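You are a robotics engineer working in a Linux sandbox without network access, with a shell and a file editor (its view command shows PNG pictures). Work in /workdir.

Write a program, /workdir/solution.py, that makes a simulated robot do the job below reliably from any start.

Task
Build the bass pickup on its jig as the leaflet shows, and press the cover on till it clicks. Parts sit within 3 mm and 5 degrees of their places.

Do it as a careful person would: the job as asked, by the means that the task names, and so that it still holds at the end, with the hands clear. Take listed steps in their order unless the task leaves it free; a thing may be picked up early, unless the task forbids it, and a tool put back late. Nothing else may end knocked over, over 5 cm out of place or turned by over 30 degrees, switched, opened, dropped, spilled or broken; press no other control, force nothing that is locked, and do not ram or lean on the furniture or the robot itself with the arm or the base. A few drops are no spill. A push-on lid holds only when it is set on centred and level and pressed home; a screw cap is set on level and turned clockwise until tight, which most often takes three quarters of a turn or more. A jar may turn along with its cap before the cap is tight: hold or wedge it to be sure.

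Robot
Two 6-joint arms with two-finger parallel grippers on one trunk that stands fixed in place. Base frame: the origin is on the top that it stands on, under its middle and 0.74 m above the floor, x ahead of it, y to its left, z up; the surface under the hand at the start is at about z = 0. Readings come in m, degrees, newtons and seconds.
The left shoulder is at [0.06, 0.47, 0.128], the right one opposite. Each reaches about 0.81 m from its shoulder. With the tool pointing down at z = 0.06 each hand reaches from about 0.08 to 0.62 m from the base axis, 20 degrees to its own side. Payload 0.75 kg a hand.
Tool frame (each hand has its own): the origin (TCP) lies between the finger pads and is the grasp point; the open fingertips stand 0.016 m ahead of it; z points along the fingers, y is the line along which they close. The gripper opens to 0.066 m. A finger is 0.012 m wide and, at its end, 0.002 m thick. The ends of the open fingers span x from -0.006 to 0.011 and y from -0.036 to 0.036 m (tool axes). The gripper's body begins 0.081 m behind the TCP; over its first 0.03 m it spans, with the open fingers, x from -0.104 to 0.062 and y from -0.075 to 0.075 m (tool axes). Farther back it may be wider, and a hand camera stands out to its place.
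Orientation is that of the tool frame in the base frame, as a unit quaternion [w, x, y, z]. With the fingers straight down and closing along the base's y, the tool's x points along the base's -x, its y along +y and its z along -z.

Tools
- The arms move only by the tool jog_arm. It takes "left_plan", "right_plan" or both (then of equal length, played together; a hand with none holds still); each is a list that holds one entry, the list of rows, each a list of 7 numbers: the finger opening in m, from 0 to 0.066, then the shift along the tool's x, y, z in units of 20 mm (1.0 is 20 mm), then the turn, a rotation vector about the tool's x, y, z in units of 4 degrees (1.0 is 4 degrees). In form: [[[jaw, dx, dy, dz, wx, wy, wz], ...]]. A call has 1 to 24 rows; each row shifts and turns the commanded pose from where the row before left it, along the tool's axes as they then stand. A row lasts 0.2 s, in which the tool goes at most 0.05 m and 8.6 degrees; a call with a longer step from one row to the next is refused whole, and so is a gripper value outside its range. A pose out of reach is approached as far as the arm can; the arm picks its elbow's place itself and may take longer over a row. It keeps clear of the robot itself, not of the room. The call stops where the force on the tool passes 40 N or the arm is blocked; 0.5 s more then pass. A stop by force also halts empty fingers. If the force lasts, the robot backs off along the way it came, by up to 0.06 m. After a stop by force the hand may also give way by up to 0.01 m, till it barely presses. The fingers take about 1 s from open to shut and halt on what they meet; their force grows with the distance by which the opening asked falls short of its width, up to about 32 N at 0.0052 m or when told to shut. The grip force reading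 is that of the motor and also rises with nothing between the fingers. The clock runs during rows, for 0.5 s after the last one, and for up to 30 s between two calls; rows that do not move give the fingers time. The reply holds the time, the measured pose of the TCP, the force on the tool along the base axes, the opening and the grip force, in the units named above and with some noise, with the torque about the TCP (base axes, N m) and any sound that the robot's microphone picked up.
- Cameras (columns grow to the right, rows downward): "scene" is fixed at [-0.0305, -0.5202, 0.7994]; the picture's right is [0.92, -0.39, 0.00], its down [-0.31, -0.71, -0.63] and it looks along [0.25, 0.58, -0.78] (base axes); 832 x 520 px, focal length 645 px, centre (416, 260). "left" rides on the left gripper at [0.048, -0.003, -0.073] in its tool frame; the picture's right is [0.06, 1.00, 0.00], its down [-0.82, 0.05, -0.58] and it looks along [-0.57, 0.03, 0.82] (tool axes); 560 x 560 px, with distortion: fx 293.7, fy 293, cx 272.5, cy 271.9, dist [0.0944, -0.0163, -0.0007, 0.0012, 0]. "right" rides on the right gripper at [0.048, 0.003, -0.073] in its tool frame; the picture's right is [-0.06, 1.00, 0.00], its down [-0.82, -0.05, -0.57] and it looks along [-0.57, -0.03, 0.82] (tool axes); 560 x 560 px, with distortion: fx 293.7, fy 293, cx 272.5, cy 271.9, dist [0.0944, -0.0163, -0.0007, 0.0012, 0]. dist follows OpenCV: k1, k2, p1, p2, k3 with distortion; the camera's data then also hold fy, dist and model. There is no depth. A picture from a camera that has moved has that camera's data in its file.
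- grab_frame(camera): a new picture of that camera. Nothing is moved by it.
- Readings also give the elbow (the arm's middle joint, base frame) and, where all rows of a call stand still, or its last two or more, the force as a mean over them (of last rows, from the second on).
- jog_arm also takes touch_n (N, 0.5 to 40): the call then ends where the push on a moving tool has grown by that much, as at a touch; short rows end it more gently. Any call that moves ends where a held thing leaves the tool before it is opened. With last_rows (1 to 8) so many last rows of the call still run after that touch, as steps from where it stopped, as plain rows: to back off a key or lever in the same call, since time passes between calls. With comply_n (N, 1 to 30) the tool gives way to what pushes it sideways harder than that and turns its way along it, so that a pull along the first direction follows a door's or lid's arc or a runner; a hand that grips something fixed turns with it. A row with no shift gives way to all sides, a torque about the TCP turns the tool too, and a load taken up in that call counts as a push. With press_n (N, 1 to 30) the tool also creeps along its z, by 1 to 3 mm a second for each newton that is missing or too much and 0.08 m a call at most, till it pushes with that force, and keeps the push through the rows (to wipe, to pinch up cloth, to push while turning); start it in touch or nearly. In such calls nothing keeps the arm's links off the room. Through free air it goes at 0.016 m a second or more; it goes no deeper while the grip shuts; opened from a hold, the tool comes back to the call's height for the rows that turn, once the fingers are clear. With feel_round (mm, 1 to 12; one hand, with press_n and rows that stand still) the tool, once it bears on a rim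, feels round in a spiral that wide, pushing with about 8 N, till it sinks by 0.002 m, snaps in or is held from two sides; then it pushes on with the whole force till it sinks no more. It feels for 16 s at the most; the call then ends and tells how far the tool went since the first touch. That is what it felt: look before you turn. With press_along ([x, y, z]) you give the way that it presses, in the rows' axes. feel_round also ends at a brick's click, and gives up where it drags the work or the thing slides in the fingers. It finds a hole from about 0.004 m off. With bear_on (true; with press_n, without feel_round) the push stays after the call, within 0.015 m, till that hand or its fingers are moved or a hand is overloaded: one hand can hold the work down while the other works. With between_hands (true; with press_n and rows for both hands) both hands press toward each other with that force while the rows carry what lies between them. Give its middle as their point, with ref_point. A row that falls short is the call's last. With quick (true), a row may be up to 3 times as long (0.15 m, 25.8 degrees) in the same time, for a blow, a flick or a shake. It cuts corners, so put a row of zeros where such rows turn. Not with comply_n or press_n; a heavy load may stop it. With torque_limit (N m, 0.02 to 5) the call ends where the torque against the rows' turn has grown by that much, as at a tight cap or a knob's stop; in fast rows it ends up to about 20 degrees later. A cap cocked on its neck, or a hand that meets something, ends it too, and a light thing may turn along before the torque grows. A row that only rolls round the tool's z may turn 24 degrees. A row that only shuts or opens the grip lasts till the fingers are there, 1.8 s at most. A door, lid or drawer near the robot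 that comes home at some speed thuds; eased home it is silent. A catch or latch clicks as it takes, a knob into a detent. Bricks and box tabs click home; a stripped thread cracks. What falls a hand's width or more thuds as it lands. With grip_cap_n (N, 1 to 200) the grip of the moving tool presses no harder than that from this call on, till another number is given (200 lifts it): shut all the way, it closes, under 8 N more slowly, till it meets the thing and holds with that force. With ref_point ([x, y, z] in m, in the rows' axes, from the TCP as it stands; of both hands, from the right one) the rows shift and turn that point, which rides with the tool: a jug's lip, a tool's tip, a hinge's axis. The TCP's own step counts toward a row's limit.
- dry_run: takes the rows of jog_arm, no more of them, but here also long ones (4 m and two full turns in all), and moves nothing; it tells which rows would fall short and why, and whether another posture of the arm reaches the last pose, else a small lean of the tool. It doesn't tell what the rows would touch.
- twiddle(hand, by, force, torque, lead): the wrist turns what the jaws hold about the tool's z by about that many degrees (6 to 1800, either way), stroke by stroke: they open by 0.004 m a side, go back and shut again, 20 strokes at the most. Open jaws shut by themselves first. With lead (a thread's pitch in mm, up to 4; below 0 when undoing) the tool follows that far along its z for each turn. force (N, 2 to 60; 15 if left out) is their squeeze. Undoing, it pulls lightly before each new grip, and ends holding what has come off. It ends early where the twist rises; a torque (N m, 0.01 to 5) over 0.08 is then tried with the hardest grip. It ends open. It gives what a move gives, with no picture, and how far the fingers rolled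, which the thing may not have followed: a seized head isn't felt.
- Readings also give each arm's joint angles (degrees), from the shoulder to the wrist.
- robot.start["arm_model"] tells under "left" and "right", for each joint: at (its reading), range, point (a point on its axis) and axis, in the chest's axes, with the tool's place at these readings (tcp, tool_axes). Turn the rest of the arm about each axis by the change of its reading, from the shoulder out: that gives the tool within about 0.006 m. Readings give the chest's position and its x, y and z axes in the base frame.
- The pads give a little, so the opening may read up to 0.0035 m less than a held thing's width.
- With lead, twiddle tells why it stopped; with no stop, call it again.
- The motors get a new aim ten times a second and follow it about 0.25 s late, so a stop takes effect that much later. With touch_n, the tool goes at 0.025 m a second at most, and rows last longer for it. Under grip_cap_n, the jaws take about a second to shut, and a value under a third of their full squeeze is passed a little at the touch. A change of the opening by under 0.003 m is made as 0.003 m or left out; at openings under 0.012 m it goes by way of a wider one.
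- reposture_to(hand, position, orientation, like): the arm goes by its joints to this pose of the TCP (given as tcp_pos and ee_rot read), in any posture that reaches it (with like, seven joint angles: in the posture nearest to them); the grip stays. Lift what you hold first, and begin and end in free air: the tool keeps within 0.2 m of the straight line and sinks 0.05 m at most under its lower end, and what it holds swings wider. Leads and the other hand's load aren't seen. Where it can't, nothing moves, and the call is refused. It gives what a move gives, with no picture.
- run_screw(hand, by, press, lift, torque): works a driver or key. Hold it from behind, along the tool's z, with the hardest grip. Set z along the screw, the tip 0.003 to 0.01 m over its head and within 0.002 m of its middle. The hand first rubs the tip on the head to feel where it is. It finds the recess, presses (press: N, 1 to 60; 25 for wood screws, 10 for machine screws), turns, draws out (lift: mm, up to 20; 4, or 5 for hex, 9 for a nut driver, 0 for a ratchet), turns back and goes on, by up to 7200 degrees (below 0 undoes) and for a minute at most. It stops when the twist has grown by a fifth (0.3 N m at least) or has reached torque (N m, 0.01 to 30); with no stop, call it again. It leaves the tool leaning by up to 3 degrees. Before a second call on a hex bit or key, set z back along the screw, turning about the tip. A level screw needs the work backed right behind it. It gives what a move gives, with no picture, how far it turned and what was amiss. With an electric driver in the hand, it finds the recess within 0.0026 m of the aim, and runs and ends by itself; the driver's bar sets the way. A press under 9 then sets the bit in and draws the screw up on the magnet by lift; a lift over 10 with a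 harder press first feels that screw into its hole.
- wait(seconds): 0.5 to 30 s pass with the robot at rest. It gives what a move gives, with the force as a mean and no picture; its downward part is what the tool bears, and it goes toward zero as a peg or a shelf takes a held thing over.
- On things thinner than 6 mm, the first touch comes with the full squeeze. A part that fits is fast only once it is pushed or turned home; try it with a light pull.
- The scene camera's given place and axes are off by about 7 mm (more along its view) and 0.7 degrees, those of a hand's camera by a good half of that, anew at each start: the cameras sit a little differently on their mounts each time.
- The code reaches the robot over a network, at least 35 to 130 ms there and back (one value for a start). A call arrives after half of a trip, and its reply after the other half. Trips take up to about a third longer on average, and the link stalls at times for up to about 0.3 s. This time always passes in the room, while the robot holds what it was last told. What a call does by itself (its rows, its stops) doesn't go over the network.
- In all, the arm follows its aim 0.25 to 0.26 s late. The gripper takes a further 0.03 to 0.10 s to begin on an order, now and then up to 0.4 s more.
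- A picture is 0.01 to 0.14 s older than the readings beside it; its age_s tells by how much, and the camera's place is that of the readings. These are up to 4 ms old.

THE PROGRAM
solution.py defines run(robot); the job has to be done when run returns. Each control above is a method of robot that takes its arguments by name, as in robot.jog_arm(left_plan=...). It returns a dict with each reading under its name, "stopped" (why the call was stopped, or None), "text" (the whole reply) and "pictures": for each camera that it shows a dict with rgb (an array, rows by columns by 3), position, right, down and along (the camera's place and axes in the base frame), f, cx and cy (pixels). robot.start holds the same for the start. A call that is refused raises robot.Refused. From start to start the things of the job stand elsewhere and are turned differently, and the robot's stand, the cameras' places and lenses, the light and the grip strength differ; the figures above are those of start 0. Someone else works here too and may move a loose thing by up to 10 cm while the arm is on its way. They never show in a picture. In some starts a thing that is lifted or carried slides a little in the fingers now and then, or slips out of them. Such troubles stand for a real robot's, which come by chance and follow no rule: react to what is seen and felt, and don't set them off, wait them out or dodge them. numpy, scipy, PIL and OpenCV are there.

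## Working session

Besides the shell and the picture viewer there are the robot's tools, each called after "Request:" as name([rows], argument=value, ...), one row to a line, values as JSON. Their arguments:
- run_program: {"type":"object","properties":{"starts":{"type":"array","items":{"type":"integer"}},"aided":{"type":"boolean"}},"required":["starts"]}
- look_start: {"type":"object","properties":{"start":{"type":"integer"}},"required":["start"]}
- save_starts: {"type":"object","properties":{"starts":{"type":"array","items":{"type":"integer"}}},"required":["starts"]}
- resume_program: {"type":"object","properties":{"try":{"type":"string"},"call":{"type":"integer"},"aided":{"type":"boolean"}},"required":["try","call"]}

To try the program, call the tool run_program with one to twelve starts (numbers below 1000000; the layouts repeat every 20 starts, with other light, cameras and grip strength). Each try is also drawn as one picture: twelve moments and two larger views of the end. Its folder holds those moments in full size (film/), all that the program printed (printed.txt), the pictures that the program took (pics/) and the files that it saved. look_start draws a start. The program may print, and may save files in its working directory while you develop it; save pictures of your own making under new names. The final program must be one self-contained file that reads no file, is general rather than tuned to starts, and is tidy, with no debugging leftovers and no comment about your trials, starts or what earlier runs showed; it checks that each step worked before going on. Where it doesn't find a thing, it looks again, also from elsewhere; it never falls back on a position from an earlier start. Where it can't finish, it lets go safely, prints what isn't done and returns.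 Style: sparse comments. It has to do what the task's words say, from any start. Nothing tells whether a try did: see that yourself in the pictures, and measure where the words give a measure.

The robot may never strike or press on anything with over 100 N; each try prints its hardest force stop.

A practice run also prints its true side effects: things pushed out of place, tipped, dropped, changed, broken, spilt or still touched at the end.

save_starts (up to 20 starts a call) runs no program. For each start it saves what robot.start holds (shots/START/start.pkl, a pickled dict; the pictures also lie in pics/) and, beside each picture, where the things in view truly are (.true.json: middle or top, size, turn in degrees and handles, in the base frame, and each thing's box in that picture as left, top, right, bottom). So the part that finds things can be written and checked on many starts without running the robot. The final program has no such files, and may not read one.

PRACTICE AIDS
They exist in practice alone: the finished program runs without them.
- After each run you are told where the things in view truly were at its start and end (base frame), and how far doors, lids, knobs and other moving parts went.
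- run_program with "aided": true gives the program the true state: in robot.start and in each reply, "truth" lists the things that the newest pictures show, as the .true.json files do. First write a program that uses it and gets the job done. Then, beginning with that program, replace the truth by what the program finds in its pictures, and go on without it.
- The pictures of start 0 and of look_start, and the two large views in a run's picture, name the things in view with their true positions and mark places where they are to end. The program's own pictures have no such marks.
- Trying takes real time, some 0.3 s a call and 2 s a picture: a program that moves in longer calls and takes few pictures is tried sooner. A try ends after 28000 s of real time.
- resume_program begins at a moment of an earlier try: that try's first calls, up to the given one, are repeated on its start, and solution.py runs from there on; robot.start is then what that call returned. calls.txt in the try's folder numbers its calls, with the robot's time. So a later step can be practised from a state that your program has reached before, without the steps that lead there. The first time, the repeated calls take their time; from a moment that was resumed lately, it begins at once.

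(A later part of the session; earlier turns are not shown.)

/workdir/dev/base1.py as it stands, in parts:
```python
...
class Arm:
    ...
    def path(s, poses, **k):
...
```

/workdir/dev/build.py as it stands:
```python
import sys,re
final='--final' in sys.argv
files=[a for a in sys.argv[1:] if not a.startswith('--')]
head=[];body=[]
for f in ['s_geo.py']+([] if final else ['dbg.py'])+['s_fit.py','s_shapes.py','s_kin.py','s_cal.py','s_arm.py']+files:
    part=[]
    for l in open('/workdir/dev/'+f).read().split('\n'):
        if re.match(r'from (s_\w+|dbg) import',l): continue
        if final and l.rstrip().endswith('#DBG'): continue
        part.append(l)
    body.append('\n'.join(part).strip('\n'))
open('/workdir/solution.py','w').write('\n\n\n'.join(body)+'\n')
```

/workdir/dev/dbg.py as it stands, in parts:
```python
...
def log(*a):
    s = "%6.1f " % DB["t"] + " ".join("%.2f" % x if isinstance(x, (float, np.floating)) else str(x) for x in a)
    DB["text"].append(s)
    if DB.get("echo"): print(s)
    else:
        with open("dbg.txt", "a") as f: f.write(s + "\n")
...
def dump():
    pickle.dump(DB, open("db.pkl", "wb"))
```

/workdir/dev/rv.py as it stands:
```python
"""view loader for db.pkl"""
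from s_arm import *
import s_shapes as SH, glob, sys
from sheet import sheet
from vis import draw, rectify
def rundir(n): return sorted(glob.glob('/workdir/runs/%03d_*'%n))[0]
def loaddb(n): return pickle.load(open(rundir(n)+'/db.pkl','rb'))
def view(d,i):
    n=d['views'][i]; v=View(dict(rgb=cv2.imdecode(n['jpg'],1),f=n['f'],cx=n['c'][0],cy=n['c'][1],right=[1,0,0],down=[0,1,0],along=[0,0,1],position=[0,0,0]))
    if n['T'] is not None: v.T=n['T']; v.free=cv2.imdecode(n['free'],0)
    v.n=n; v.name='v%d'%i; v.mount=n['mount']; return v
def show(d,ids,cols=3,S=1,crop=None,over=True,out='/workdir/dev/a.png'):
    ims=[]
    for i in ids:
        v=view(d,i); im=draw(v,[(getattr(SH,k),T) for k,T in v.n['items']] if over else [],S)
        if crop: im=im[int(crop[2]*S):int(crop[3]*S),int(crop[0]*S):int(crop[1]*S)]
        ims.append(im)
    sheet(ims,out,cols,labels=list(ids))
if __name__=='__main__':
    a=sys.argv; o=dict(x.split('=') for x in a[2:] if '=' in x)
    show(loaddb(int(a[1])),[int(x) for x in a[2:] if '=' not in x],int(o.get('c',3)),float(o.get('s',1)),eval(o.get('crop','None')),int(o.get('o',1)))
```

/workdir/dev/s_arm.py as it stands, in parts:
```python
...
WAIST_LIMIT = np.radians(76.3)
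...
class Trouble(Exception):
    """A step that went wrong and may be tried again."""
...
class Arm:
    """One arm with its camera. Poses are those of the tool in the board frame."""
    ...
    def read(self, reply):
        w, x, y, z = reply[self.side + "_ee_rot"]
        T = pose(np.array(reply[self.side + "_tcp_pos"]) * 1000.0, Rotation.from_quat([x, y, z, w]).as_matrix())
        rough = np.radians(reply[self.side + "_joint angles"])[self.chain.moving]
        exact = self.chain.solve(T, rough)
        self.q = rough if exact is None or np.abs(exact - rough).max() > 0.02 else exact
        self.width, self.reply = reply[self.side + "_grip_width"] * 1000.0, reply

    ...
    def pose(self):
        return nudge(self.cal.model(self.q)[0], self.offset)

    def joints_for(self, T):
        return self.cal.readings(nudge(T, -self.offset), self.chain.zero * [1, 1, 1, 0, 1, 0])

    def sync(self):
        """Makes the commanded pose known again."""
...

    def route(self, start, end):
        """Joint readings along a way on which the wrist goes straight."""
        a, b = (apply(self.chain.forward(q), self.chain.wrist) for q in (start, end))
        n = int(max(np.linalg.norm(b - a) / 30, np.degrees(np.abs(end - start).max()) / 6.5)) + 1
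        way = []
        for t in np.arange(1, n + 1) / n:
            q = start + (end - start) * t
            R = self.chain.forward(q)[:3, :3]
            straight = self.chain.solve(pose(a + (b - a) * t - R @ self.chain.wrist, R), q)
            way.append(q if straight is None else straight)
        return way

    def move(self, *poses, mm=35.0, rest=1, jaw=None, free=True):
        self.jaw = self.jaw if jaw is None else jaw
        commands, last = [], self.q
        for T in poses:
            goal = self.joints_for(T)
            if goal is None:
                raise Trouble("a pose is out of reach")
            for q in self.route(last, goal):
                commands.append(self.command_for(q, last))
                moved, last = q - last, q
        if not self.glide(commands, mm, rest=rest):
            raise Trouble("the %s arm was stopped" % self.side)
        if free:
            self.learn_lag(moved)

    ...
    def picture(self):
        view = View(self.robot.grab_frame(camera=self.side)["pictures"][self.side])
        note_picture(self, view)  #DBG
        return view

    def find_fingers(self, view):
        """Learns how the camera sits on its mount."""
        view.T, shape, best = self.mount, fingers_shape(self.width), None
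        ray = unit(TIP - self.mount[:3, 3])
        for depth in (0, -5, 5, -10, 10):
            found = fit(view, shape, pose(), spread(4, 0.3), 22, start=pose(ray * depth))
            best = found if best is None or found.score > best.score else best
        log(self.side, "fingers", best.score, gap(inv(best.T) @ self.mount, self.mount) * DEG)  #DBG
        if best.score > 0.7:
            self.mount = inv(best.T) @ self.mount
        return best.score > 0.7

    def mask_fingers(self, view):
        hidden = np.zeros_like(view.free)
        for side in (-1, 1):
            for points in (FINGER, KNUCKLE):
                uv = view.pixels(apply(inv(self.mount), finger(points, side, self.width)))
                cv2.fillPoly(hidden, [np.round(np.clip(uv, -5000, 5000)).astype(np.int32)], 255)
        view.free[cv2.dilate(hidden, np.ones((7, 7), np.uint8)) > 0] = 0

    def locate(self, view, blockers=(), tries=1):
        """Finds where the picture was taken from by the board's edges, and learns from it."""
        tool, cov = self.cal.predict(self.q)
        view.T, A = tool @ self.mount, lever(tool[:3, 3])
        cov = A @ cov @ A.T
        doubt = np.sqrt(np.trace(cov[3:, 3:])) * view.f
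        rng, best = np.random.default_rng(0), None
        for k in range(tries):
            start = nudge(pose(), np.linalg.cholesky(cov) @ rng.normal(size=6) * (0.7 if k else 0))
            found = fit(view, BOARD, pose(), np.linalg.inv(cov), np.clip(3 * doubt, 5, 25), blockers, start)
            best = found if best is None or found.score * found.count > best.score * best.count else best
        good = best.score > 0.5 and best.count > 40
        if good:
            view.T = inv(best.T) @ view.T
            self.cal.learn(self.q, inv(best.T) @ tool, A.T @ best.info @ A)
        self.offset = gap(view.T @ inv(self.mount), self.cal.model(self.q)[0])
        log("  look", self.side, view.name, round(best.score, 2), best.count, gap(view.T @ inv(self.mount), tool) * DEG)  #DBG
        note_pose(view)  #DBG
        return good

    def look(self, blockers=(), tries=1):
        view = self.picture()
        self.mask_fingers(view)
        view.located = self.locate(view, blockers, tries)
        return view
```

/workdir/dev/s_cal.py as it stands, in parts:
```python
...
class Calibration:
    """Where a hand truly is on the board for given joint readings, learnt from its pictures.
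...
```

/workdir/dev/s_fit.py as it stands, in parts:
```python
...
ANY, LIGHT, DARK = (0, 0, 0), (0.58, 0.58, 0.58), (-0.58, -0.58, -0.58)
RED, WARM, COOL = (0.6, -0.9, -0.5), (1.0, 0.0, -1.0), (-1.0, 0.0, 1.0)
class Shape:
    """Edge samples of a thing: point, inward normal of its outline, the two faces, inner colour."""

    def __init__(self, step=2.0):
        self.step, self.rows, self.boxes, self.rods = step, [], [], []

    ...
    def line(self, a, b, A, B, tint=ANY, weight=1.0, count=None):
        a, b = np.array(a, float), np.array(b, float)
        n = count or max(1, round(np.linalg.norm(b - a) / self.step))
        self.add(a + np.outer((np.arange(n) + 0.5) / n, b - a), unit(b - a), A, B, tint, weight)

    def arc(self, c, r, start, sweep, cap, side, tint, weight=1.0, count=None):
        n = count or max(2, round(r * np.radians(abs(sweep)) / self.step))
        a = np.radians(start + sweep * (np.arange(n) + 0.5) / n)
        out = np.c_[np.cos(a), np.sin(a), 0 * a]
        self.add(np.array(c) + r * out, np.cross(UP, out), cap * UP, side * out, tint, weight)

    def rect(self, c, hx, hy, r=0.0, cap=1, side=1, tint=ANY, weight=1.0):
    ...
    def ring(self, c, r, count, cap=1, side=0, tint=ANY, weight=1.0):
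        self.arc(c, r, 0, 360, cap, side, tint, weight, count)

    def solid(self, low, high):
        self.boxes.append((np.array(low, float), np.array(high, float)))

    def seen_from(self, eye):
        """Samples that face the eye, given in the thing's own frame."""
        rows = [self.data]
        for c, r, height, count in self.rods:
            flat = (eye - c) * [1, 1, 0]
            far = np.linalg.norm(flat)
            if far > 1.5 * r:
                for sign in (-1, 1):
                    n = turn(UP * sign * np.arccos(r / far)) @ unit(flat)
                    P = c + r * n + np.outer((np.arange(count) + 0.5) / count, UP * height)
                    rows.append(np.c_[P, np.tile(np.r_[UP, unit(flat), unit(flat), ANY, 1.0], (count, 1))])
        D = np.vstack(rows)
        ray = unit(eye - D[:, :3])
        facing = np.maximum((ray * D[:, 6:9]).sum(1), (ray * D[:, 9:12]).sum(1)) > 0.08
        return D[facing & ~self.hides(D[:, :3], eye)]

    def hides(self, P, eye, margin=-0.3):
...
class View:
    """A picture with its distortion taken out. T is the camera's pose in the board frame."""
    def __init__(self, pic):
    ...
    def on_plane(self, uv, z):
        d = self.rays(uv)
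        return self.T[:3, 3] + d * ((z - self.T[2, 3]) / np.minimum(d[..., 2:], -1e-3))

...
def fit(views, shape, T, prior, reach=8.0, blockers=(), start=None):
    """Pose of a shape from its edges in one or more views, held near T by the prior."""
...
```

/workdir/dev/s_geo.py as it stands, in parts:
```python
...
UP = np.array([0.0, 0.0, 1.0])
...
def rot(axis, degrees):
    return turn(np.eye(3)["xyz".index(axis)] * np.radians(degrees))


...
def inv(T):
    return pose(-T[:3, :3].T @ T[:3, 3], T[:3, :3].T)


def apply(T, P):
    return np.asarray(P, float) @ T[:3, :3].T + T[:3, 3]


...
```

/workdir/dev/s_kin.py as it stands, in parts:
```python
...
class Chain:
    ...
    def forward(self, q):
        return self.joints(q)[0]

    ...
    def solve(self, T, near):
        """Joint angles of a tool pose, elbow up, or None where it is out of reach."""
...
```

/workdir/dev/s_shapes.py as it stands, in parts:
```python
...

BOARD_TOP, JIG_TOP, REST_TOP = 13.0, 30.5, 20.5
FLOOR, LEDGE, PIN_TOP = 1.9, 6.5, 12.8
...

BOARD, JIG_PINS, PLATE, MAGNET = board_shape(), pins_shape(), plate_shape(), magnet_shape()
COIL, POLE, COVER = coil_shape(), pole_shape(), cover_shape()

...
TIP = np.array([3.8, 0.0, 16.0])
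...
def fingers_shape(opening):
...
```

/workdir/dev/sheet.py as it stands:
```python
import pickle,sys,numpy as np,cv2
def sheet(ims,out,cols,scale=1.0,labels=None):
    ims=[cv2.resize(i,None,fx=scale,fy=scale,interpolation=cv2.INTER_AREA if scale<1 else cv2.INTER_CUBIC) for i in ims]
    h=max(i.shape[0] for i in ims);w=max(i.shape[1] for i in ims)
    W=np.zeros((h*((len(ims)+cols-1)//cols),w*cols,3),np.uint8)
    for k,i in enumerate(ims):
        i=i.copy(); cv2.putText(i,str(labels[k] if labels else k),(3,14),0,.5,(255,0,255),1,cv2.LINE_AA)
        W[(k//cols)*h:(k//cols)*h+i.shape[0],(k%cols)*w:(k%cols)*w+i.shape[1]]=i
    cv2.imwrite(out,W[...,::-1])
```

View /workdir/dev/a.png

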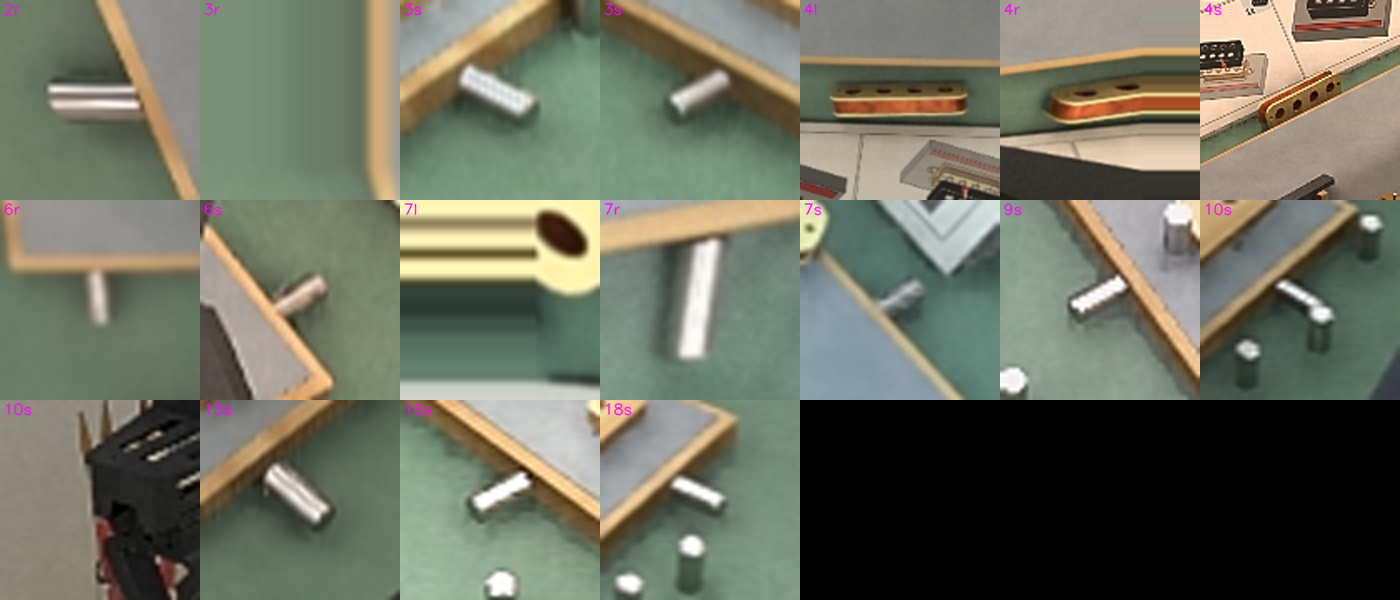

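```bash
cd /workdir/dev; python - <<'EOF'
import re
s=open('s_shapes.py').read()
a=s.index('BOARD_TOP, JIG_TOP'); b=s.index('BOARD, JIG_PINS, PLATE')
new='''BOARD_TOP, JIG_TOP, REST_TOP = 13.0, 31.0, 21.0
FLOOR, LEDGE, PIN_TOP = 1.9, 6.65, 12.9
ROWS, HOLES = (11.53, -11.53), (-28.5, -9.5, 9.5, 28.5)
RESTS = {"baseplate": (-44.9, 205.4, REST_TOP), "magnet": (30.6, 205.4, REST_TOP)}


def stripe_shape():
    s = Shape(3.0)
    s.rect((-37.4, 0, 31.75), 4.58, 70.25, side=0, tint=RED)
    return s


def board_shape():
    s = stripe_shape()
    s.rect((0, 0, JIG_TOP - 0.25), 44.48, 74.58)
    s.solid((-44.5, -74.5, BOARD_TOP), (44.5, 74.5, JIG_TOP - 0.25))
    s.step = 5.0
    s.rect((25.35, 0, BOARD_TOP - 0.4), 115, 280, tint=WARM)
    s.rect((25.35, 0, BOARD_TOP), 110.35, 275.5, side=0, tint=COOL)
    s.solid((-89.6, -280, 0), (140.3, 280, BOARD_TOP - 0.4))
    s.step = 4.0
    s.rect((-24.8, -189.25, 20.55), 38.12, 71.3, 5.5)
    s.solid((-62, -259, BOARD_TOP), (12, -120, 20.55))
    for x in (-46.86, -2.74):
        for k in (-1.5, -0.5, 0.5, 1.5):
            s.ring((x, -189.25 + 36.03 * k, 20.55), 5.12, 10, tint=DARK)
    return s


def pins_shape():
    s = Shape()
    for y in (-51.1, 51.1):
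        s.ring((0, y, JIG_TOP + 7.0), 1.83, 10)
        s.rods.append((np.array([0, y, JIG_TOP + 0.5]), 1.83, 5.5, 5))
    return s


def plate_shape():
    s = Shape(1.5)
    s.solid((-22.5, -43.3, 0), (22.5, 43.3, FLOOR))
    s.solid((-6, -55, 0), (6, 55, FLOOR))
    for i in (-1, 1):
        s.rect((0, i * 39.35, LEDGE), 22.48, 4.0)
        s.solid((-22.5, i * 39.35 - 4, 0), (22.5, i * 39.35 + 4, LEDGE))
        s.solid((i * 21.55 - 0.9, -36, 0), (i * 21.55 + 0.9, 36, LEDGE))
        for x, z, face in ((22.48, 6.9, UP), (20.6, 6.9, UP), (22.48, 0, (i, 0, 0))):
            s.line((i * x, -35.3, z), (i * x, 35.3, z), face, face, count=24)
        s.ring((0, i * 51.15, FLOOR), 2.28, 12)
        s.line((-1.6, i * 56.1, FLOOR), (1.6, i * 56.1, FLOOR), UP, UP, count=4)
        for j in (-1, 1):
            s.line((j * 6, i * 43.4, FLOOR), (j * 6, i * 51.7, FLOOR), UP, UP, count=6)
            s.arc((j * 1.6, i * 51.7, FLOOR), 4.4, np.degrees(np.arctan2(i, j)) - 45, 90, 1, 0, ANY, count=4)
            s.rods.append((np.array([j * ROWS[0], i * 38.07, LEDGE + 0.5]), 1.2, 4.8, 4))
            s.ring((j * ROWS[0], i * 38.07, PIN_TOP - 0.6), 1.2, 8)
    return s


def magnet_shape():
    s = Shape(1.5)
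    s.rect((0, 0, 4.75), 5.47, 34.05)
    s.solid((-5.4, -34, 0), (5.4, 34, 4.75))
    return s


def coil_shape():
    s = Shape(1.5)
    s.rect((0, 0, 12.3), 10.92, 42.05, 7.6)
    s.solid((-10, -36, 0), (10, 36, 12.3))
    s.solid((-6, -41, 0), (6, 41, 12.3))
    for y in HOLES:
        s.ring((0, y, 12.3), 4.98, 20, tint=DARK)
    for y in (-38.03, 38.03):
        s.ring((0, y, 12.3), 1.52, 10, tint=DARK)
    return s


def pole_shape():
    s = Shape()
    s.ring((0, 0, 20), 3.9, 20)
    s.rods.append((np.array([0, 0, 2.0]), 4.72, 16.0, 10))
    s.solid((-3.3, -3.3, 0), (3.3, 3.3, 20))
    return s


def cover_shape():
    s = Shape(2.0)
    s.rect((0, 0, 19.2), 25.5, 46.5, 4.5)
    s.rect((0, 0, 0), 25.5, 46.5, 4.5, cap=-1, tint=DARK)
    s.solid((-24.5, -45.5, 0), (24.5, 45.5, 19.2))
    for x in ROWS:
        for y in HOLES:
            s.ring((x, y, 19.2), 5.6, 16)
    return s


'''
open('s_shapes.py','w').write(s[:a]+new+s[b:])
EOF
python rv.py 11 19 20 21 22 24 25 c=3 s=4 crop=200,350,150,290
```

```text
(no output)
```

View /workdir/dev/a.png

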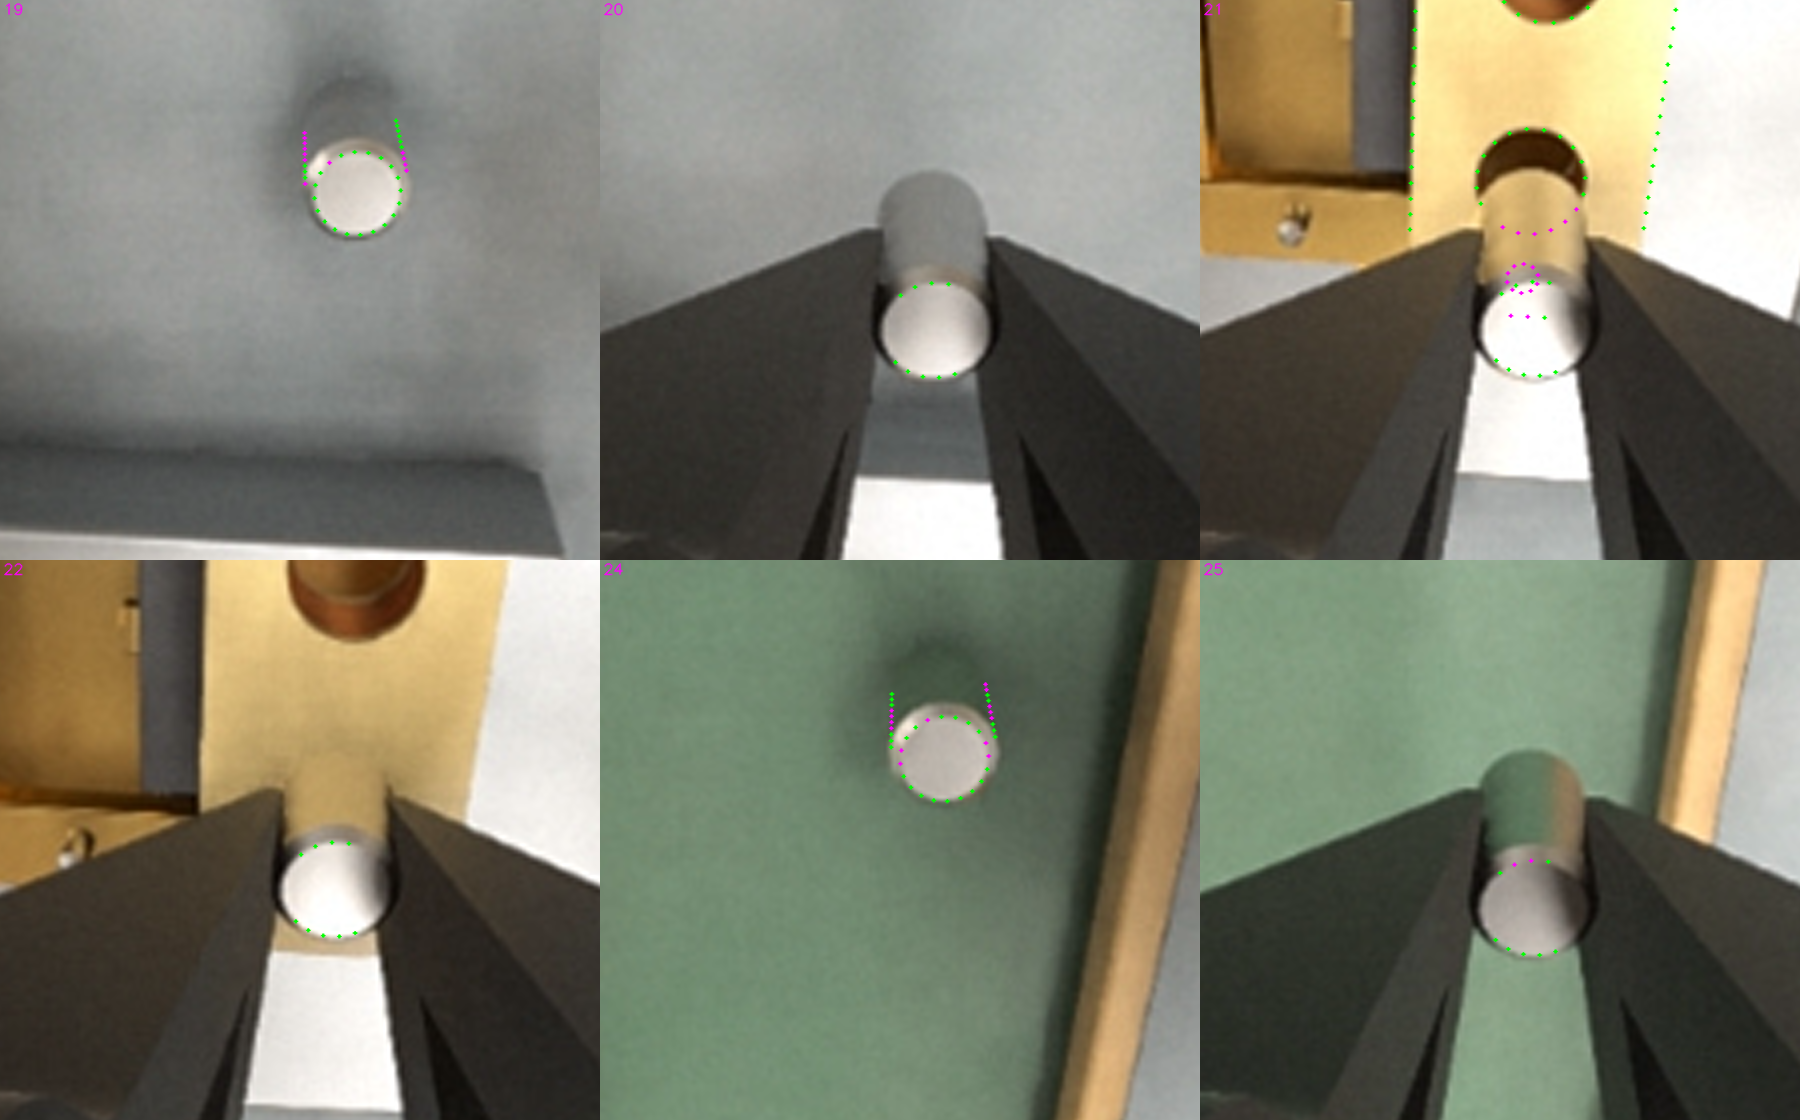

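```bash
cd /workdir/dev; python - <<'EOF'
s=open('s_shapes.py').read()
a=s.index('def pole_shape'); b=s.index('def cover_shape')
s=s[:a]+'''def pole_shape(aloft):
    """A pole's sides mirror what it stands on, so they show well only aloft."""
    s = Shape(convex=True)
    s.solid((-4.2, -4.2, 0), (4.2, 4.2, 20))
    for cap in (-1, 1):
        s.ring((0, 0, 10 + 10 * cap), 3.9, 20, cap)
        s.ring((0, 0, 10 + 9.15 * cap), 4.75, 24, cap, 1 if aloft else 0)
    if aloft:
        s.rods.append((np.array([0, 0, 1.0]), 4.75, 18.0, 14))
    return s


'''+s[b:]
s=s.replace('COIL, POLE, COVER = coil_shape(), pole_shape(), cover_shape()','COIL, COVER, POLE, WHOLE_POLE = coil_shape(), cover_shape(), pole_shape(False), pole_shape(True)')
open('s_shapes.py','w').write(s)
s=open('s_fit.py').read()
s=s.replace('''    def __init__(self, step=2.0):
        self.step, self.rows, self.boxes, self.rods = step, [], [], []''','''    def __init__(self, step=2.0, convex=False):
        self.step, self.convex, self.rows, self.boxes, self.rods = step, convex, [], [], []''')
s=s.replace("return D[facing & ~self.hides(D[:, :3], eye)]","return D[facing if self.convex else facing & ~self.hides(D[:, :3], eye)]")
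open('s_fit.py','w').write(s)
EOF
python rv.py 11 0 1 2 3 4 9 c=3 s=1.1 o=0
```

```text
(no output)
```

View /workdir/dev/a.png

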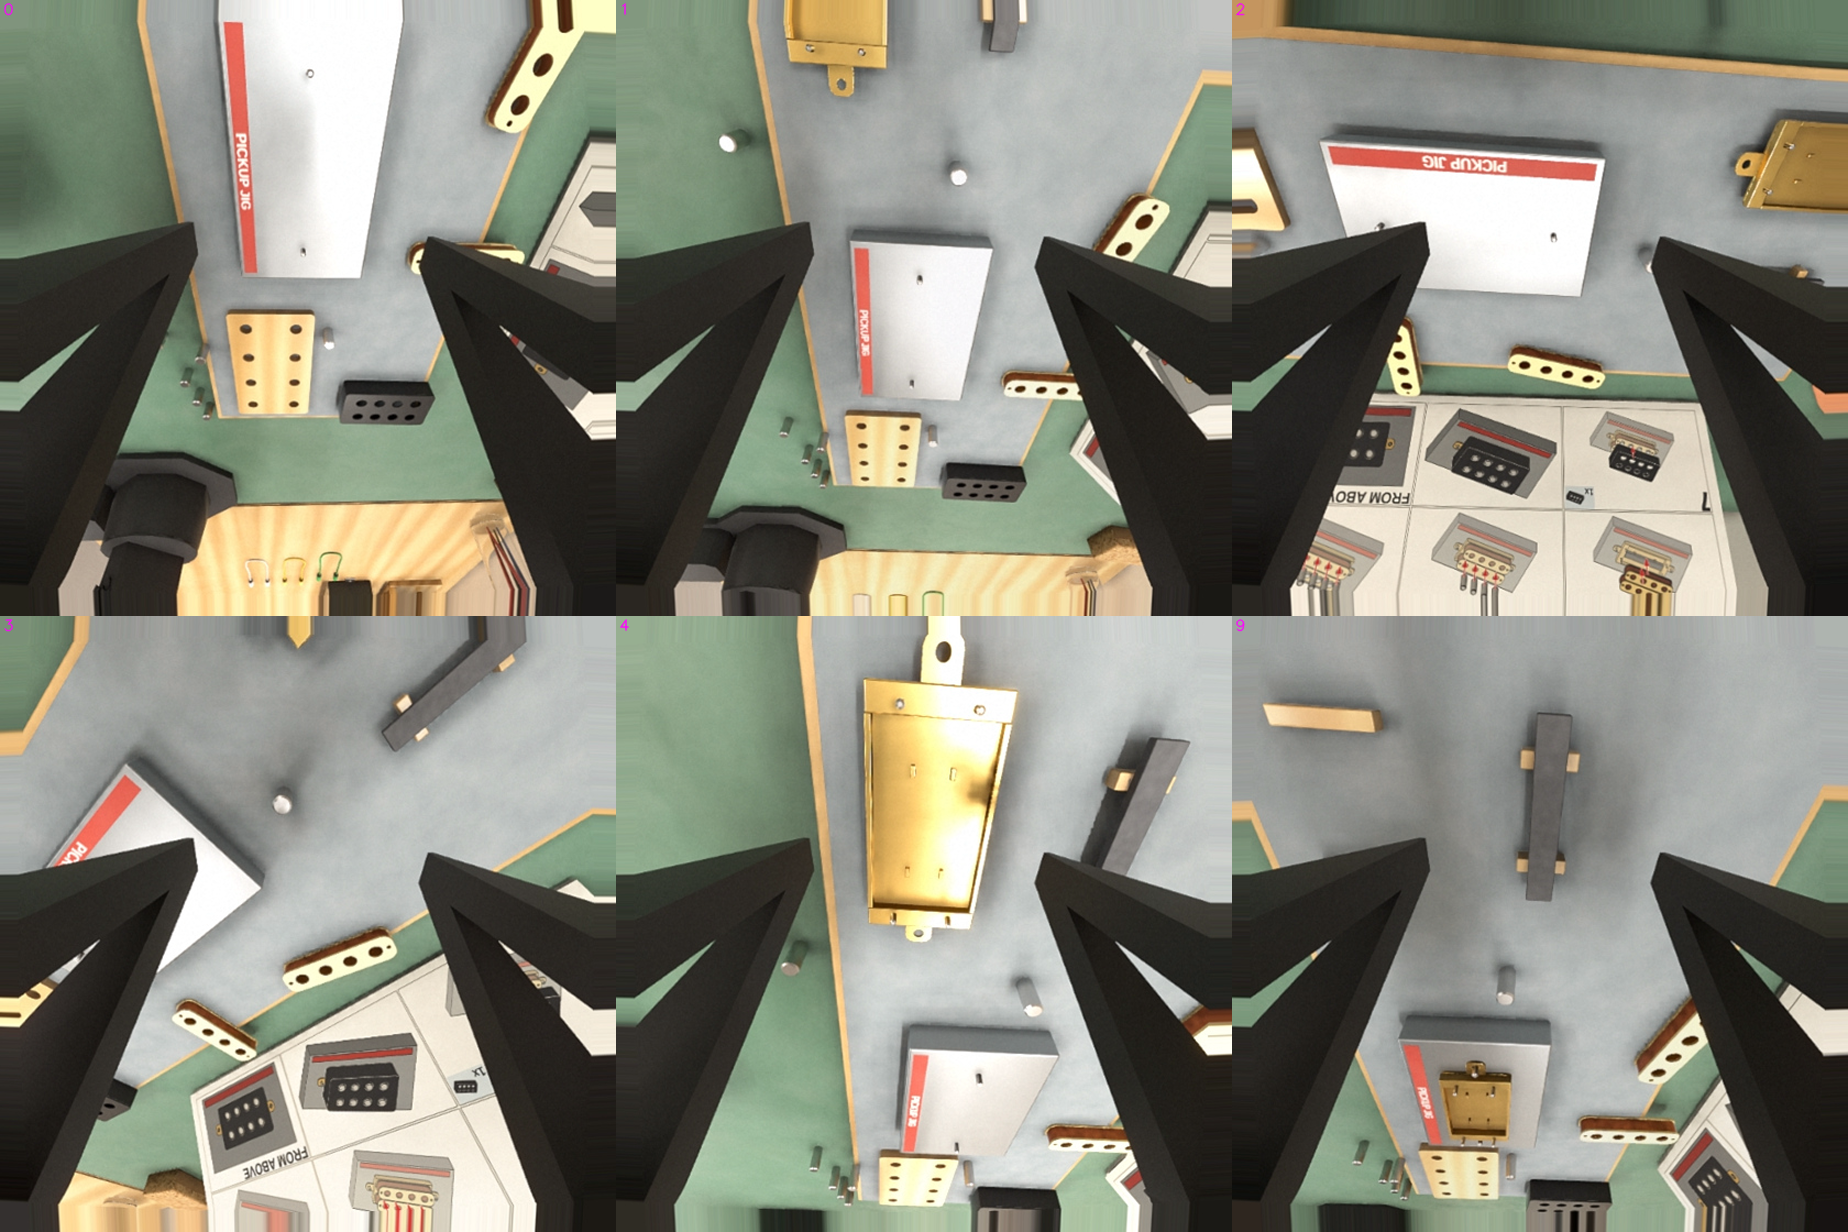

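```bash
cd /workdir/dev; grep -h -m3 -i "fall\|short" ../runs/00[4-9]*/printed.txt | cut -c1-400 | head -8
cat > s_plan.py <<'EOF'
from s_arm import *
# ---- parts and the room round them

DOWN = np.diag([-1.0, 1.0, -1.0])


class Part:
    """A part of the pickup at pose T in the board frame."""

    SHAPES = {"baseplate": PLATE, "magnet": MAGNET, "coil": COIL, "pole": POLE, "cover": COVER}
    SIZES = {"baseplate": (22.5, 43.4, 3.45), "magnet": (5.5, 34.1, 2.4), "coil": (10.9, 42.0, 6.15),
             "pole": (4.75, 4.75, 10.0), "cover": (25.5, 46.5, 9.6)}

    def __init__(self, kind, T):
        self.kind, self.T, self.seated = kind, T, False
        self.half = np.array(self.SIZES[kind])

    @property
    def centre(self):
        return apply(self.T, UP * self.half[2])

    @property
    def upright(self):
        return abs(self.T[2, 2]) > 0.7

    @property
    def shape(self):
        return WHOLE_POLE if self.kind == "pole" and not self.upright else self.SHAPES[self.kind]

    def stance(self):
        """A frame under the part's middle with z up and y along its length, and its half sizes there."""
        up = int(np.abs(self.T[2, :3]).argmax())
        across, along = sorted({0, 1, 2} - {up}, key=lambda k: self.half[k])
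        y, z = self.T[:3, along], self.T[:3, up] * np.sign(self.T[2, up])
        return pose(self.centre - z * self.half[up], np.c_[np.cross(y, z), y, z]), self.half[[across, along, up]]

    def blocks(self):
        """Upright blocks (pose of the top's middle, half sizes, rounding) that hold the part."""
        F, half = self.stance()
        if self.kind == "baseplate":
            boxes = PLATE.boxes + [(np.array([x, y, 0]) - 1.2, np.array([x + 1.2, y + 1.2, PIN_TOP])) for x in ROWS for y in (-38, 38)]
            return [(F @ pose(np.r_[(a + b)[:2] / 2, b[2]]), (b - a)[:2] / 2, 0.0) for a, b in boxes]
        rounding = {"pole": 4.75, "coil": 7.0, "cover": 4.0}.get(self.kind, 0.0) * self.upright
        return [(F @ pose(UP * 2 * half[2]), half[:2] - rounding, rounding)]


def block(x, y, hx, hy, top, rounding=0.0):
    return pose((x, y, top)), np.array([hx, hy]) - rounding, rounding


SURFACES = [block(0, 0, 2000, 2000, 0), block(25.35, 0, 115, 280, BOARD_TOP), block(0, 0, 45, 75, JIG_TOP),
            block(-24.8, -189.25, 38.1, 71.3, 20.55, 5)]
FITTINGS = [block(0, y, 1.9, 1.9, JIG_TOP + 7.5, 1.9) for y in (-51.1, 51.1)]
FITTINGS += [block(x, y + d, hx, 3.5, z) for (x, y, z), hx, span in zip(RESTS.values(), (20, 10), (26, 20)) for d in (-span, span)]


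def ground(xy):
    """Height of the mat, board, jig or rack under these points."""
    xy = np.asarray(xy, float)[..., :2]
    return np.max([T[2, 3] * (np.abs(xy - T[:2, 3]) < half + r).all(-1) for T, half, r in SURFACES], 0)


def finger_points():
    rows = []
    for h in (0, 2.5, 5, 8, 12, 16, 21, 27, 34, 43, 56):
        for x in np.linspace(-1.2 - 0.363 * h, 8.8 + 0.2 * h, 3 + int(h / 14)):
            rows += [(x, y, 16 - h) for y in np.linspace(0.1 * h, 2 + 0.44 * h, 2 + int(h / 22))]
    return np.array(rows)


def body_points():
    corners = np.array([(62, 0), (62, 45), (35, 75), (-45, 75), (-104, 40), (-104, 0)], float)
    rim = np.vstack([np.linspace(a, b, 4)[:-1] for a, b in zip(corners, corners[1:])] + [corners[-1:]])
    rim = np.vstack([rim, rim * [1, -1]])
    layers = ((1.0, -81), (0.6, -81), (1.0, -125), (0.55, -200))
    return np.vstack([np.c_[rim * scale, np.full(len(rim), z)] for scale, z in layers] + [[(62, y, -62) for y in (-22, 0, 22)]])


FINGER_POINTS, BODY_POINTS = finger_points(), body_points()


class Room:
    """What a hand has to keep clear of."""

    def __init__(self, parts, leaflet, trunk):
        blocks = SURFACES + FITTINGS + [b for part in parts for b in part.blocks()]
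        self.back = np.array([inv(b[0]) for b in blocks])
        self.half, self.rounding = np.array([b[1] for b in blocks]), np.array([b[2] for b in blocks])
        self.leaflet, self.trunk = leaflet, trunk

    def beside(self, P, headroom):
        """Least distance sideways from the points to anything that they don't pass over."""
        local = np.einsum("bij,pj->bpi", self.back[:, :3, :3], P) + self.back[:, None, :3, 3]
        b, p = np.nonzero(local[..., 2] < headroom)
        out = np.abs(local[b, p, :2]) - self.half[b]
        near = np.linalg.norm(np.maximum(out, 0), axis=1) + np.minimum(out.max(1, initial=-99), 0) - self.rounding[b]
        foot, slope = self.leaflet
        before = (foot + slope * P[:, 1] + 0.36 * P[:, 2] - P[:, 0])[(np.abs(P[:, 1]) < 235) & (P[:, 2] < 280)]
        return min(near.min(initial=99), before.min(initial=99))

    def clearance(self, T, opening):
        """Room round the hand at pose T; its body needs more than its fingers."""
        F = FINGER_POINTS + [0, opening / 2, 0]
        F, body = np.vstack([F, F * [1, -1, 1]]), apply(T, BODY_POINTS)
        fingers = self.beside(apply(T, F), 0.4 + 0.06 * (16 - F[:, 2]))
        behind = (body[:, 0] - self.trunk[0] - 15)[np.abs(body[:, 1] - self.trunk[1]) < 380].min(initial=99)
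        return min(fingers, self.beside(body, 6.0) - 3, behind)


def strain(arm, T):
    """How near a pose is to the arm's limits: 0 is easy, infinity is out of reach."""
    q = arm.joints_for(T)
    if q is None:
        return np.inf
    stretch = np.linalg.norm(apply(arm.chain.forward(q), arm.chain.wrist) - arm.chain.shoulder)
    spare = np.r_[np.degrees(np.minimum(q - arm.chain.range[:, 0], arm.chain.range[:, 1] - q)) / 4 - 1,
                  np.degrees(WAIST_LIMIT - q[0]) * 2 - 0.6, (594 - stretch) / 6, (stretch - 170) / 20,
                  np.degrees(q[4]) / 8 - 1.5, 8 - np.degrees(abs(q[3])) / 12]
    return np.inf if spare.min() < 0 else float((np.maximum(1 - spare / 3, 0) ** 2).sum())


def hand_at(tip, heading, pitch=0.0, roll=0.0):
    """Tool pose with the fingertips at a point and the camera looking toward the heading."""
    R = rot("z", heading) @ DOWN @ rot("y", pitch) @ rot("x", roll)
    return pose(np.asarray(tip, float) - R @ TIP, R)


def outward(arm, point):
    """The heading from the arm's shoulder to a point."""
    d = np.asarray(point)[:2] - (arm.chain.shoulder + arm.cal.x[:3])[:2]
    return np.degrees(np.arctan2(d[1], d[0]))


def viewpoint(arm, room, point, distance, twist=0.0):
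    """A pose whose picture shows the point clear of the fingers, and its cost."""
    best = (np.inf, None)
    choices = sorted((abs(turned) / 40 + np.hypot(pitch, roll) / 10, turned, pitch, roll) for turned in (0, -40, 40, -80, 80)
                     for pitch in (0, -12, 12, -24, 24) for roll in (0, -8, 8, -16, 16, -26, 26, -36, 36))
    for cost, turned, pitch, roll in choices:
        if cost >= best[0]:
            break
        T = hand_at(point, outward(arm, point) + twist + turned, pitch, roll) @ pose((0, 0, -distance))
        cost += strain(arm, T)
        if cost < best[0] and room.clearance(T, 66) > 12:
            best = (cost, T)
    return best
EOF
cat > s_find.py <<'EOF'
from s_plan import *
# ---- finding things


def find_stripe(view):
    """Middle of the jig's red stripe in the view's frame, or None."""
    r, g, b = np.moveaxis(view.img, 2, 0)
    red = ((r - g > 0.36 * r) & (np.abs(g - b) < 0.2 * r) & (r > 50) & (view.free > 0)).astype(np.uint8)
    count, labels = cv2.connectedComponents(cv2.morphologyEx(red, cv2.MORPH_CLOSE, np.ones((7, 7), np.uint8)))
    best = (1.0, None)
    for k in range(1, count):
        uv = np.argwhere(labels == k)[:, ::-1]
        if len(uv) > 100:
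            P = view.on_plane(uv, JIG_TOP)[:, :2]
            low, high = np.percentile(P, [0.5, 99.5], axis=0)
            miss = abs(high[1] - low[1] - 140) / 45 + abs(len(uv) and cv2.minAreaRect(P.astype(np.float32))[1][0] * cv2.minAreaRect(P.astype(np.float32))[1][1] / 140 - 11) / 25
            best = min(best, (miss, (low + high) / 2), key=lambda c: c[0])
    return best[1]
EOF
python - <<'EOF'
s=open('/workdir/dev/s_find.py').read()
a=s.index("            low, high = np.percentile"); 
s=s[:a]+'''            middle, sides, _ = cv2.minAreaRect(P.astype(np.float32))
            miss = abs(max(sides) - 140) / 45 + abs(min(sides) - 10) / 20
            best = min(best, (miss, np.array(middle)), key=lambda c: c[0])
    return best[1]
'''
open('/workdir/dev/s_find.py','w').write(s)
s=open('/workdir/dev/s_arm.py').read()
a=s.index('    def route'); b=s.index('    def move')
s=s[:a]+'''    def route(self, start, end):
        """Joint readings along a way on which the wrist goes straight and the fingertips rise evenly."""
        ends = [self.chain.forward(q) for q in (start, end)]
        a, b = (np.r_[apply(T, self.chain.wrist)[:2], apply(T, TIP)[2]] for T in ends)
        n = int(max(np.linalg.norm(b - a) / 30, np.degrees(np.abs(end - start).max()) / 6.5)) + 1
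        way = []
        for t in np.arange(1, n + 1) / n:
            q = start + (end - start) * t
            R = self.chain.forward(q)[:3, :3]
            straight = self.chain.solve(pose(a + (b - a) * t - np.r_[R[:2] @ self.chain.wrist, R[2] @ TIP], R), q)
            way.append(q if straight is None else straight)
        return way

'''+s[b:]
s=s.replace('''        hidden = np.zeros_like(view.free)
''','''        hidden, view.whole = np.zeros_like(view.free), view.free.copy()
''')
open('/workdir/dev/s_arm.py','w').write(s)
s=open('/workdir/dev/s_shapes.py').read()
s=s.replace("BOARD, JIG_PINS, PLATE, MAGNET = board_shape(), pins_shape(), plate_shape(), magnet_shape()","STRIPE, BOARD, JIG_PINS, PLATE, MAGNET = stripe_shape(), board_shape(), pins_shape(), plate_shape(), magnet_shape()")
open('/workdir/dev/s_shapes.py','w').write(s)
EOF
cat > x3.py <<'EOF'
from s_find import *
SURVEY = {"left": [(20, 20, 0), (-70, 70, 30), (100, 90, -25), (-60, 210, 0), (90, 240, -20)],
          "right": [(20, -20, 0), (100, -90, 25), (-70, -90, -30), (-70, -210, 0), (100, -220, 20), (10, -310, -25)]}
def park(arm):
    at = arm.chain.shoulder * [1, 0.9, 0] + [260, 0, 230] + arm.cal.x[:3]
    arm.move(hand_at(at, outward(arm, at)), jaw=66)
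def find_board(arm):
    side = np.sign(arm.chain.shoulder[1])
    for x, y, twist in ((210, 60, 0), (230, 10, 0), (260, 120, 30), (190, -50, 0), (300, 0, -30)):
        arm.cal, arm.offset = Calibration(arm.chain, np.zeros(3)), np.zeros(6)
        at = np.array([x, y * side, 220.0])
        arm.move(hand_at(at, outward(arm, at) + twist * side))
        view = arm.picture(); arm.find_fingers(view); arm.mask_fingers(view)
        view.T = arm.pose @ arm.mount
        middle = find_stripe(view)
        log("stripe", middle)
        if middle is None:
            continue
        arm.cal = Calibration(arm.chain, np.r_[-middle - [37.4, 0], 0])
        arm.locate(view, shape=STRIPE)
        if arm.locate(view, tries=20):
            return
    raise Trouble("no jig")
def main(robot):
    arms = [Arm(robot, s) for s in ("left", "right")]
    for a in arms[::-1]:
        a.find_fingers(View(robot.start["pictures"][a.side])); a.sync()
    park(arms[1])
    for a in arms:
        find_board(a)
        room = Room([], (165, 0), a.cal.x[:2])
        for x, y, twist in SURVEY[a.side]:
            cost, T = viewpoint(a, room, (x, y, 13), 135, twist)
            log("view", x, y, cost)
            if T is not None:
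                a.move(T); v = a.look(tries=4); a.find_fingers(copy.copy(v))
        log(a.side, a.cal.x[:3], np.degrees(a.cal.x[3:]))
        if a.side == "left": park(a)
    T = a.chain.forward(a.command); 
    print(robot.dry_run(right_plan=[[[0.066, 0, 0, 1, 0, 0, 0], [0.066, 30, 0, 0, 0, 0, 0]]])["text"][-600:] if DRY else "")
import copy
DRY = True
def run(robot):
    try: main(robot)
    finally: dump()
EOF
python - <<'EOF'
s=open('/workdir/dev/s_arm.py').read()
s=s.replace("def locate(self, view, blockers=(), tries=1):","def locate(self, view, blockers=(), tries=1, shape=BOARD):").replace("found = fit(view, BOARD, pose()","found = fit(view, shape, pose()")
open('/workdir/dev/s_arm.py','w').write(s)
s=open('/workdir/dev/s_fit.py').read()
open('/workdir/dev/s_fit.py','w').write(s)
s=open('/workdir/dev/s_arm.py').read()
s=s.replace("        view.T, shape, best = self.mount, fingers_shape(self.width), None\n","        view.T, view.free, shape, best = self.mount, getattr(view, 'whole', view.free), fingers_shape(self.width), None\n")
open('/workdir/dev/s_arm.py','w').write(s)
EOF
python build.py s_plan.py s_find.py x3.py; python -c "
import sys; sys.path.insert(0,'/workdir'); import solution"
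```

```text
0.005 -0.195 -90 0.2 right hand would fall short: row 2, 3 (row 2: the arm would meet the robot's body; short by 0.118 m and 0.0 degrees; no clear posture reaches the last pose from here)
0.005 -0.195 -45 0.2 right hand would fall short: row 2, 3 (row 2: the arm would meet the robot's body; short by 0.117 m and 0.0 degrees; no clear posture reaches the last pose from here)
0.005 -0.195 0 0.3 right hand would fall short: row 2, 3 (row 2: the arm would meet the robot's body; short by 0.116 m and 0.0 degrees; no clear posture reaches the last pose from here)
```

Request:
run_program(starts=[9])

```text
start 9: the program crashed; ended at 10 s after 7 calls; force stops 0; side effects: none; picture: runs/012_start9/film.png
truly, at the start (base frame, m): pickup baseplate middle [0.106, 0.16, 0.027], turned -90.0 degrees; bar magnet middle [0.181, 0.16, 0.023], turned -90.0 degrees; pickup coil middle [0.211, 0.071, 0.019], turned 170.0 degrees; pickup coil middle [0.282, -0.048, 0.019], turned 108.0 degrees; pole piece middle [0.005, -0.195, 0.01], turned -76.0 degrees; pole piece middle [0.119, -0.151, 0.023], turned -56.0 degrees; pole piece middle [0.051, -0.175, 0.005], turned -90.0 degrees; pole piece middle [0.183, -0.255, 0.023], turned 97.0 degrees; pole piece middle [0.015, -0.237, 0.01], turned 41.0 degrees; pole piece middle [0.083, -0.176, 0.023], turned -158.0 degrees; pole piece middle [0.045, -0.244, 0.01], turned -93.0 degrees; pole piece middle [0.142, -0.324, 0.023], turned 2.0 degrees; pickup cover middle [0.232, -0.339, 0.02], turned 54.0 degrees; flannel middle [0.265, 0.383, 0.02], its own corners [[0.26, 0.486, 0.001], [0.199, 0.376, 0.002], [0.27, 0.259, 0.014], [0.335, 0.48, 0.001]], 30% lying open; glue bottle middle [0.536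, 0.685, 0.088], turned -70.0 degrees; bass pickup leaflet middle [0.427, -0.056, 0.133], turned -90.0 degrees
truly, at the end (base frame, m): pickup baseplate middle [0.106, 0.16, 0.027], turned -90.0 degrees; bar magnet middle [0.181, 0.16, 0.023], turned -90.0 degrees; pickup coil middle [0.211, 0.071, 0.019], turned 170.0 degrees; pickup coil middle [0.282, -0.048, 0.019], turned 108.0 degrees; pole piece middle [0.005, -0.195, 0.01], turned -76.0 degrees; pole piece middle [0.119, -0.151, 0.023], turned -56.0 degrees; pole piece middle [0.051, -0.175, 0.005], turned -90.0 degrees; pole piece middle [0.183, -0.255, 0.023], turned 97.0 degrees; pole piece middle [0.015, -0.237, 0.01], turned 41.0 degrees; pole piece middle [0.083, -0.176, 0.023], turned -158.0 degrees; pole piece middle [0.045, -0.244, 0.01], turned -93.0 degrees; pole piece middle [0.142, -0.324, 0.023], turned 2.0 degrees; pickup cover middle [0.232, -0.339, 0.02], turned 54.0 degrees; pickup jig middle [0.151, -0.045, 0.026], turned -90.0 degrees; pickup work board middle [0.176, -0.045, 0.011], turned -90.0 degrees; bass pickup leaflet middle [0.427, -0.056, 0.133], turned -90.0 degrees
Traceback (most recent call last):
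  File "solution.py", line 929, in run
    try: main(robot)
         ~~~~^^^^^^^
  File "solution.py", line 915, in main
    find_board(a)
    ~~~~~~~~~~^^^
  File "solution.py", line 906, in find_board
    if arm.locate(view, tries=20):
       ~~~~~~~~~~^^^^^^^^^^^^^^^^
  File "solution.py", line 703, in locate
    found = fit(view, shape, pose(), np.linalg.inv(cov), np.clip(3 * doubt, 5, 25), blockers, start)
  File "solution.py", line 260, in fit
    found = [e for e in (Edges(v, shape, now, reach, blockers) for v in views) if e.count]
                        ^^^^^^^^^^^^^^^^^^^^^^^^^^^^^^^^^^^^^^^^^^^^^^^^^^^^^^
  File "solution.py", line 260, in <genexpr>
    found = [e for e in (Edges(v, shape, now, reach, blockers) for v in views) if e.count]
                         ~~~~~^^^^^^^^^^^^^^^^^^^^^^^^^^^^^^^^
  File "solution.py", line 229, in __init__
    peak = (b > a) & (b >= c) & view.clear(grid[:, 2:-2])
                                ~~~~~~~~~~^^^^^^^^^^^^^^^
  File "solution.py", line 195, in clear
    return self.sample(self.free, np.asarray(uv).reshape(1, -1, 2))[0].reshape(np.shape(uv)[:-1]) > 250
           ~~~~~~~~~~~^^^^^^^^^^^^^^^^^^^^^^^^^^^^^^^^^^^^^^^^^^^^^
  File "solution.py", line 192, in sample
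    return cv2.remap(image, uv[..., 0], uv[..., 1], cv2.INTER_LINEAR)
           ~~~~~~~~~^^^^^^^^^^^^^^^^^^^^^^^^^^^^^^^^^^^^^^^^^^^^^^^^^
cv2.error: OpenCV(4.12.0) /io/opencv/modules/imgproc/src/imgwarp.cpp:1713: error: (-215:Assertion failed) dst.cols < SHRT_MAX && dst.rows < SHRT_MAX && src.cols < SHRT_MAX && src.rows < SHRT_MAX in function 'remap'
```

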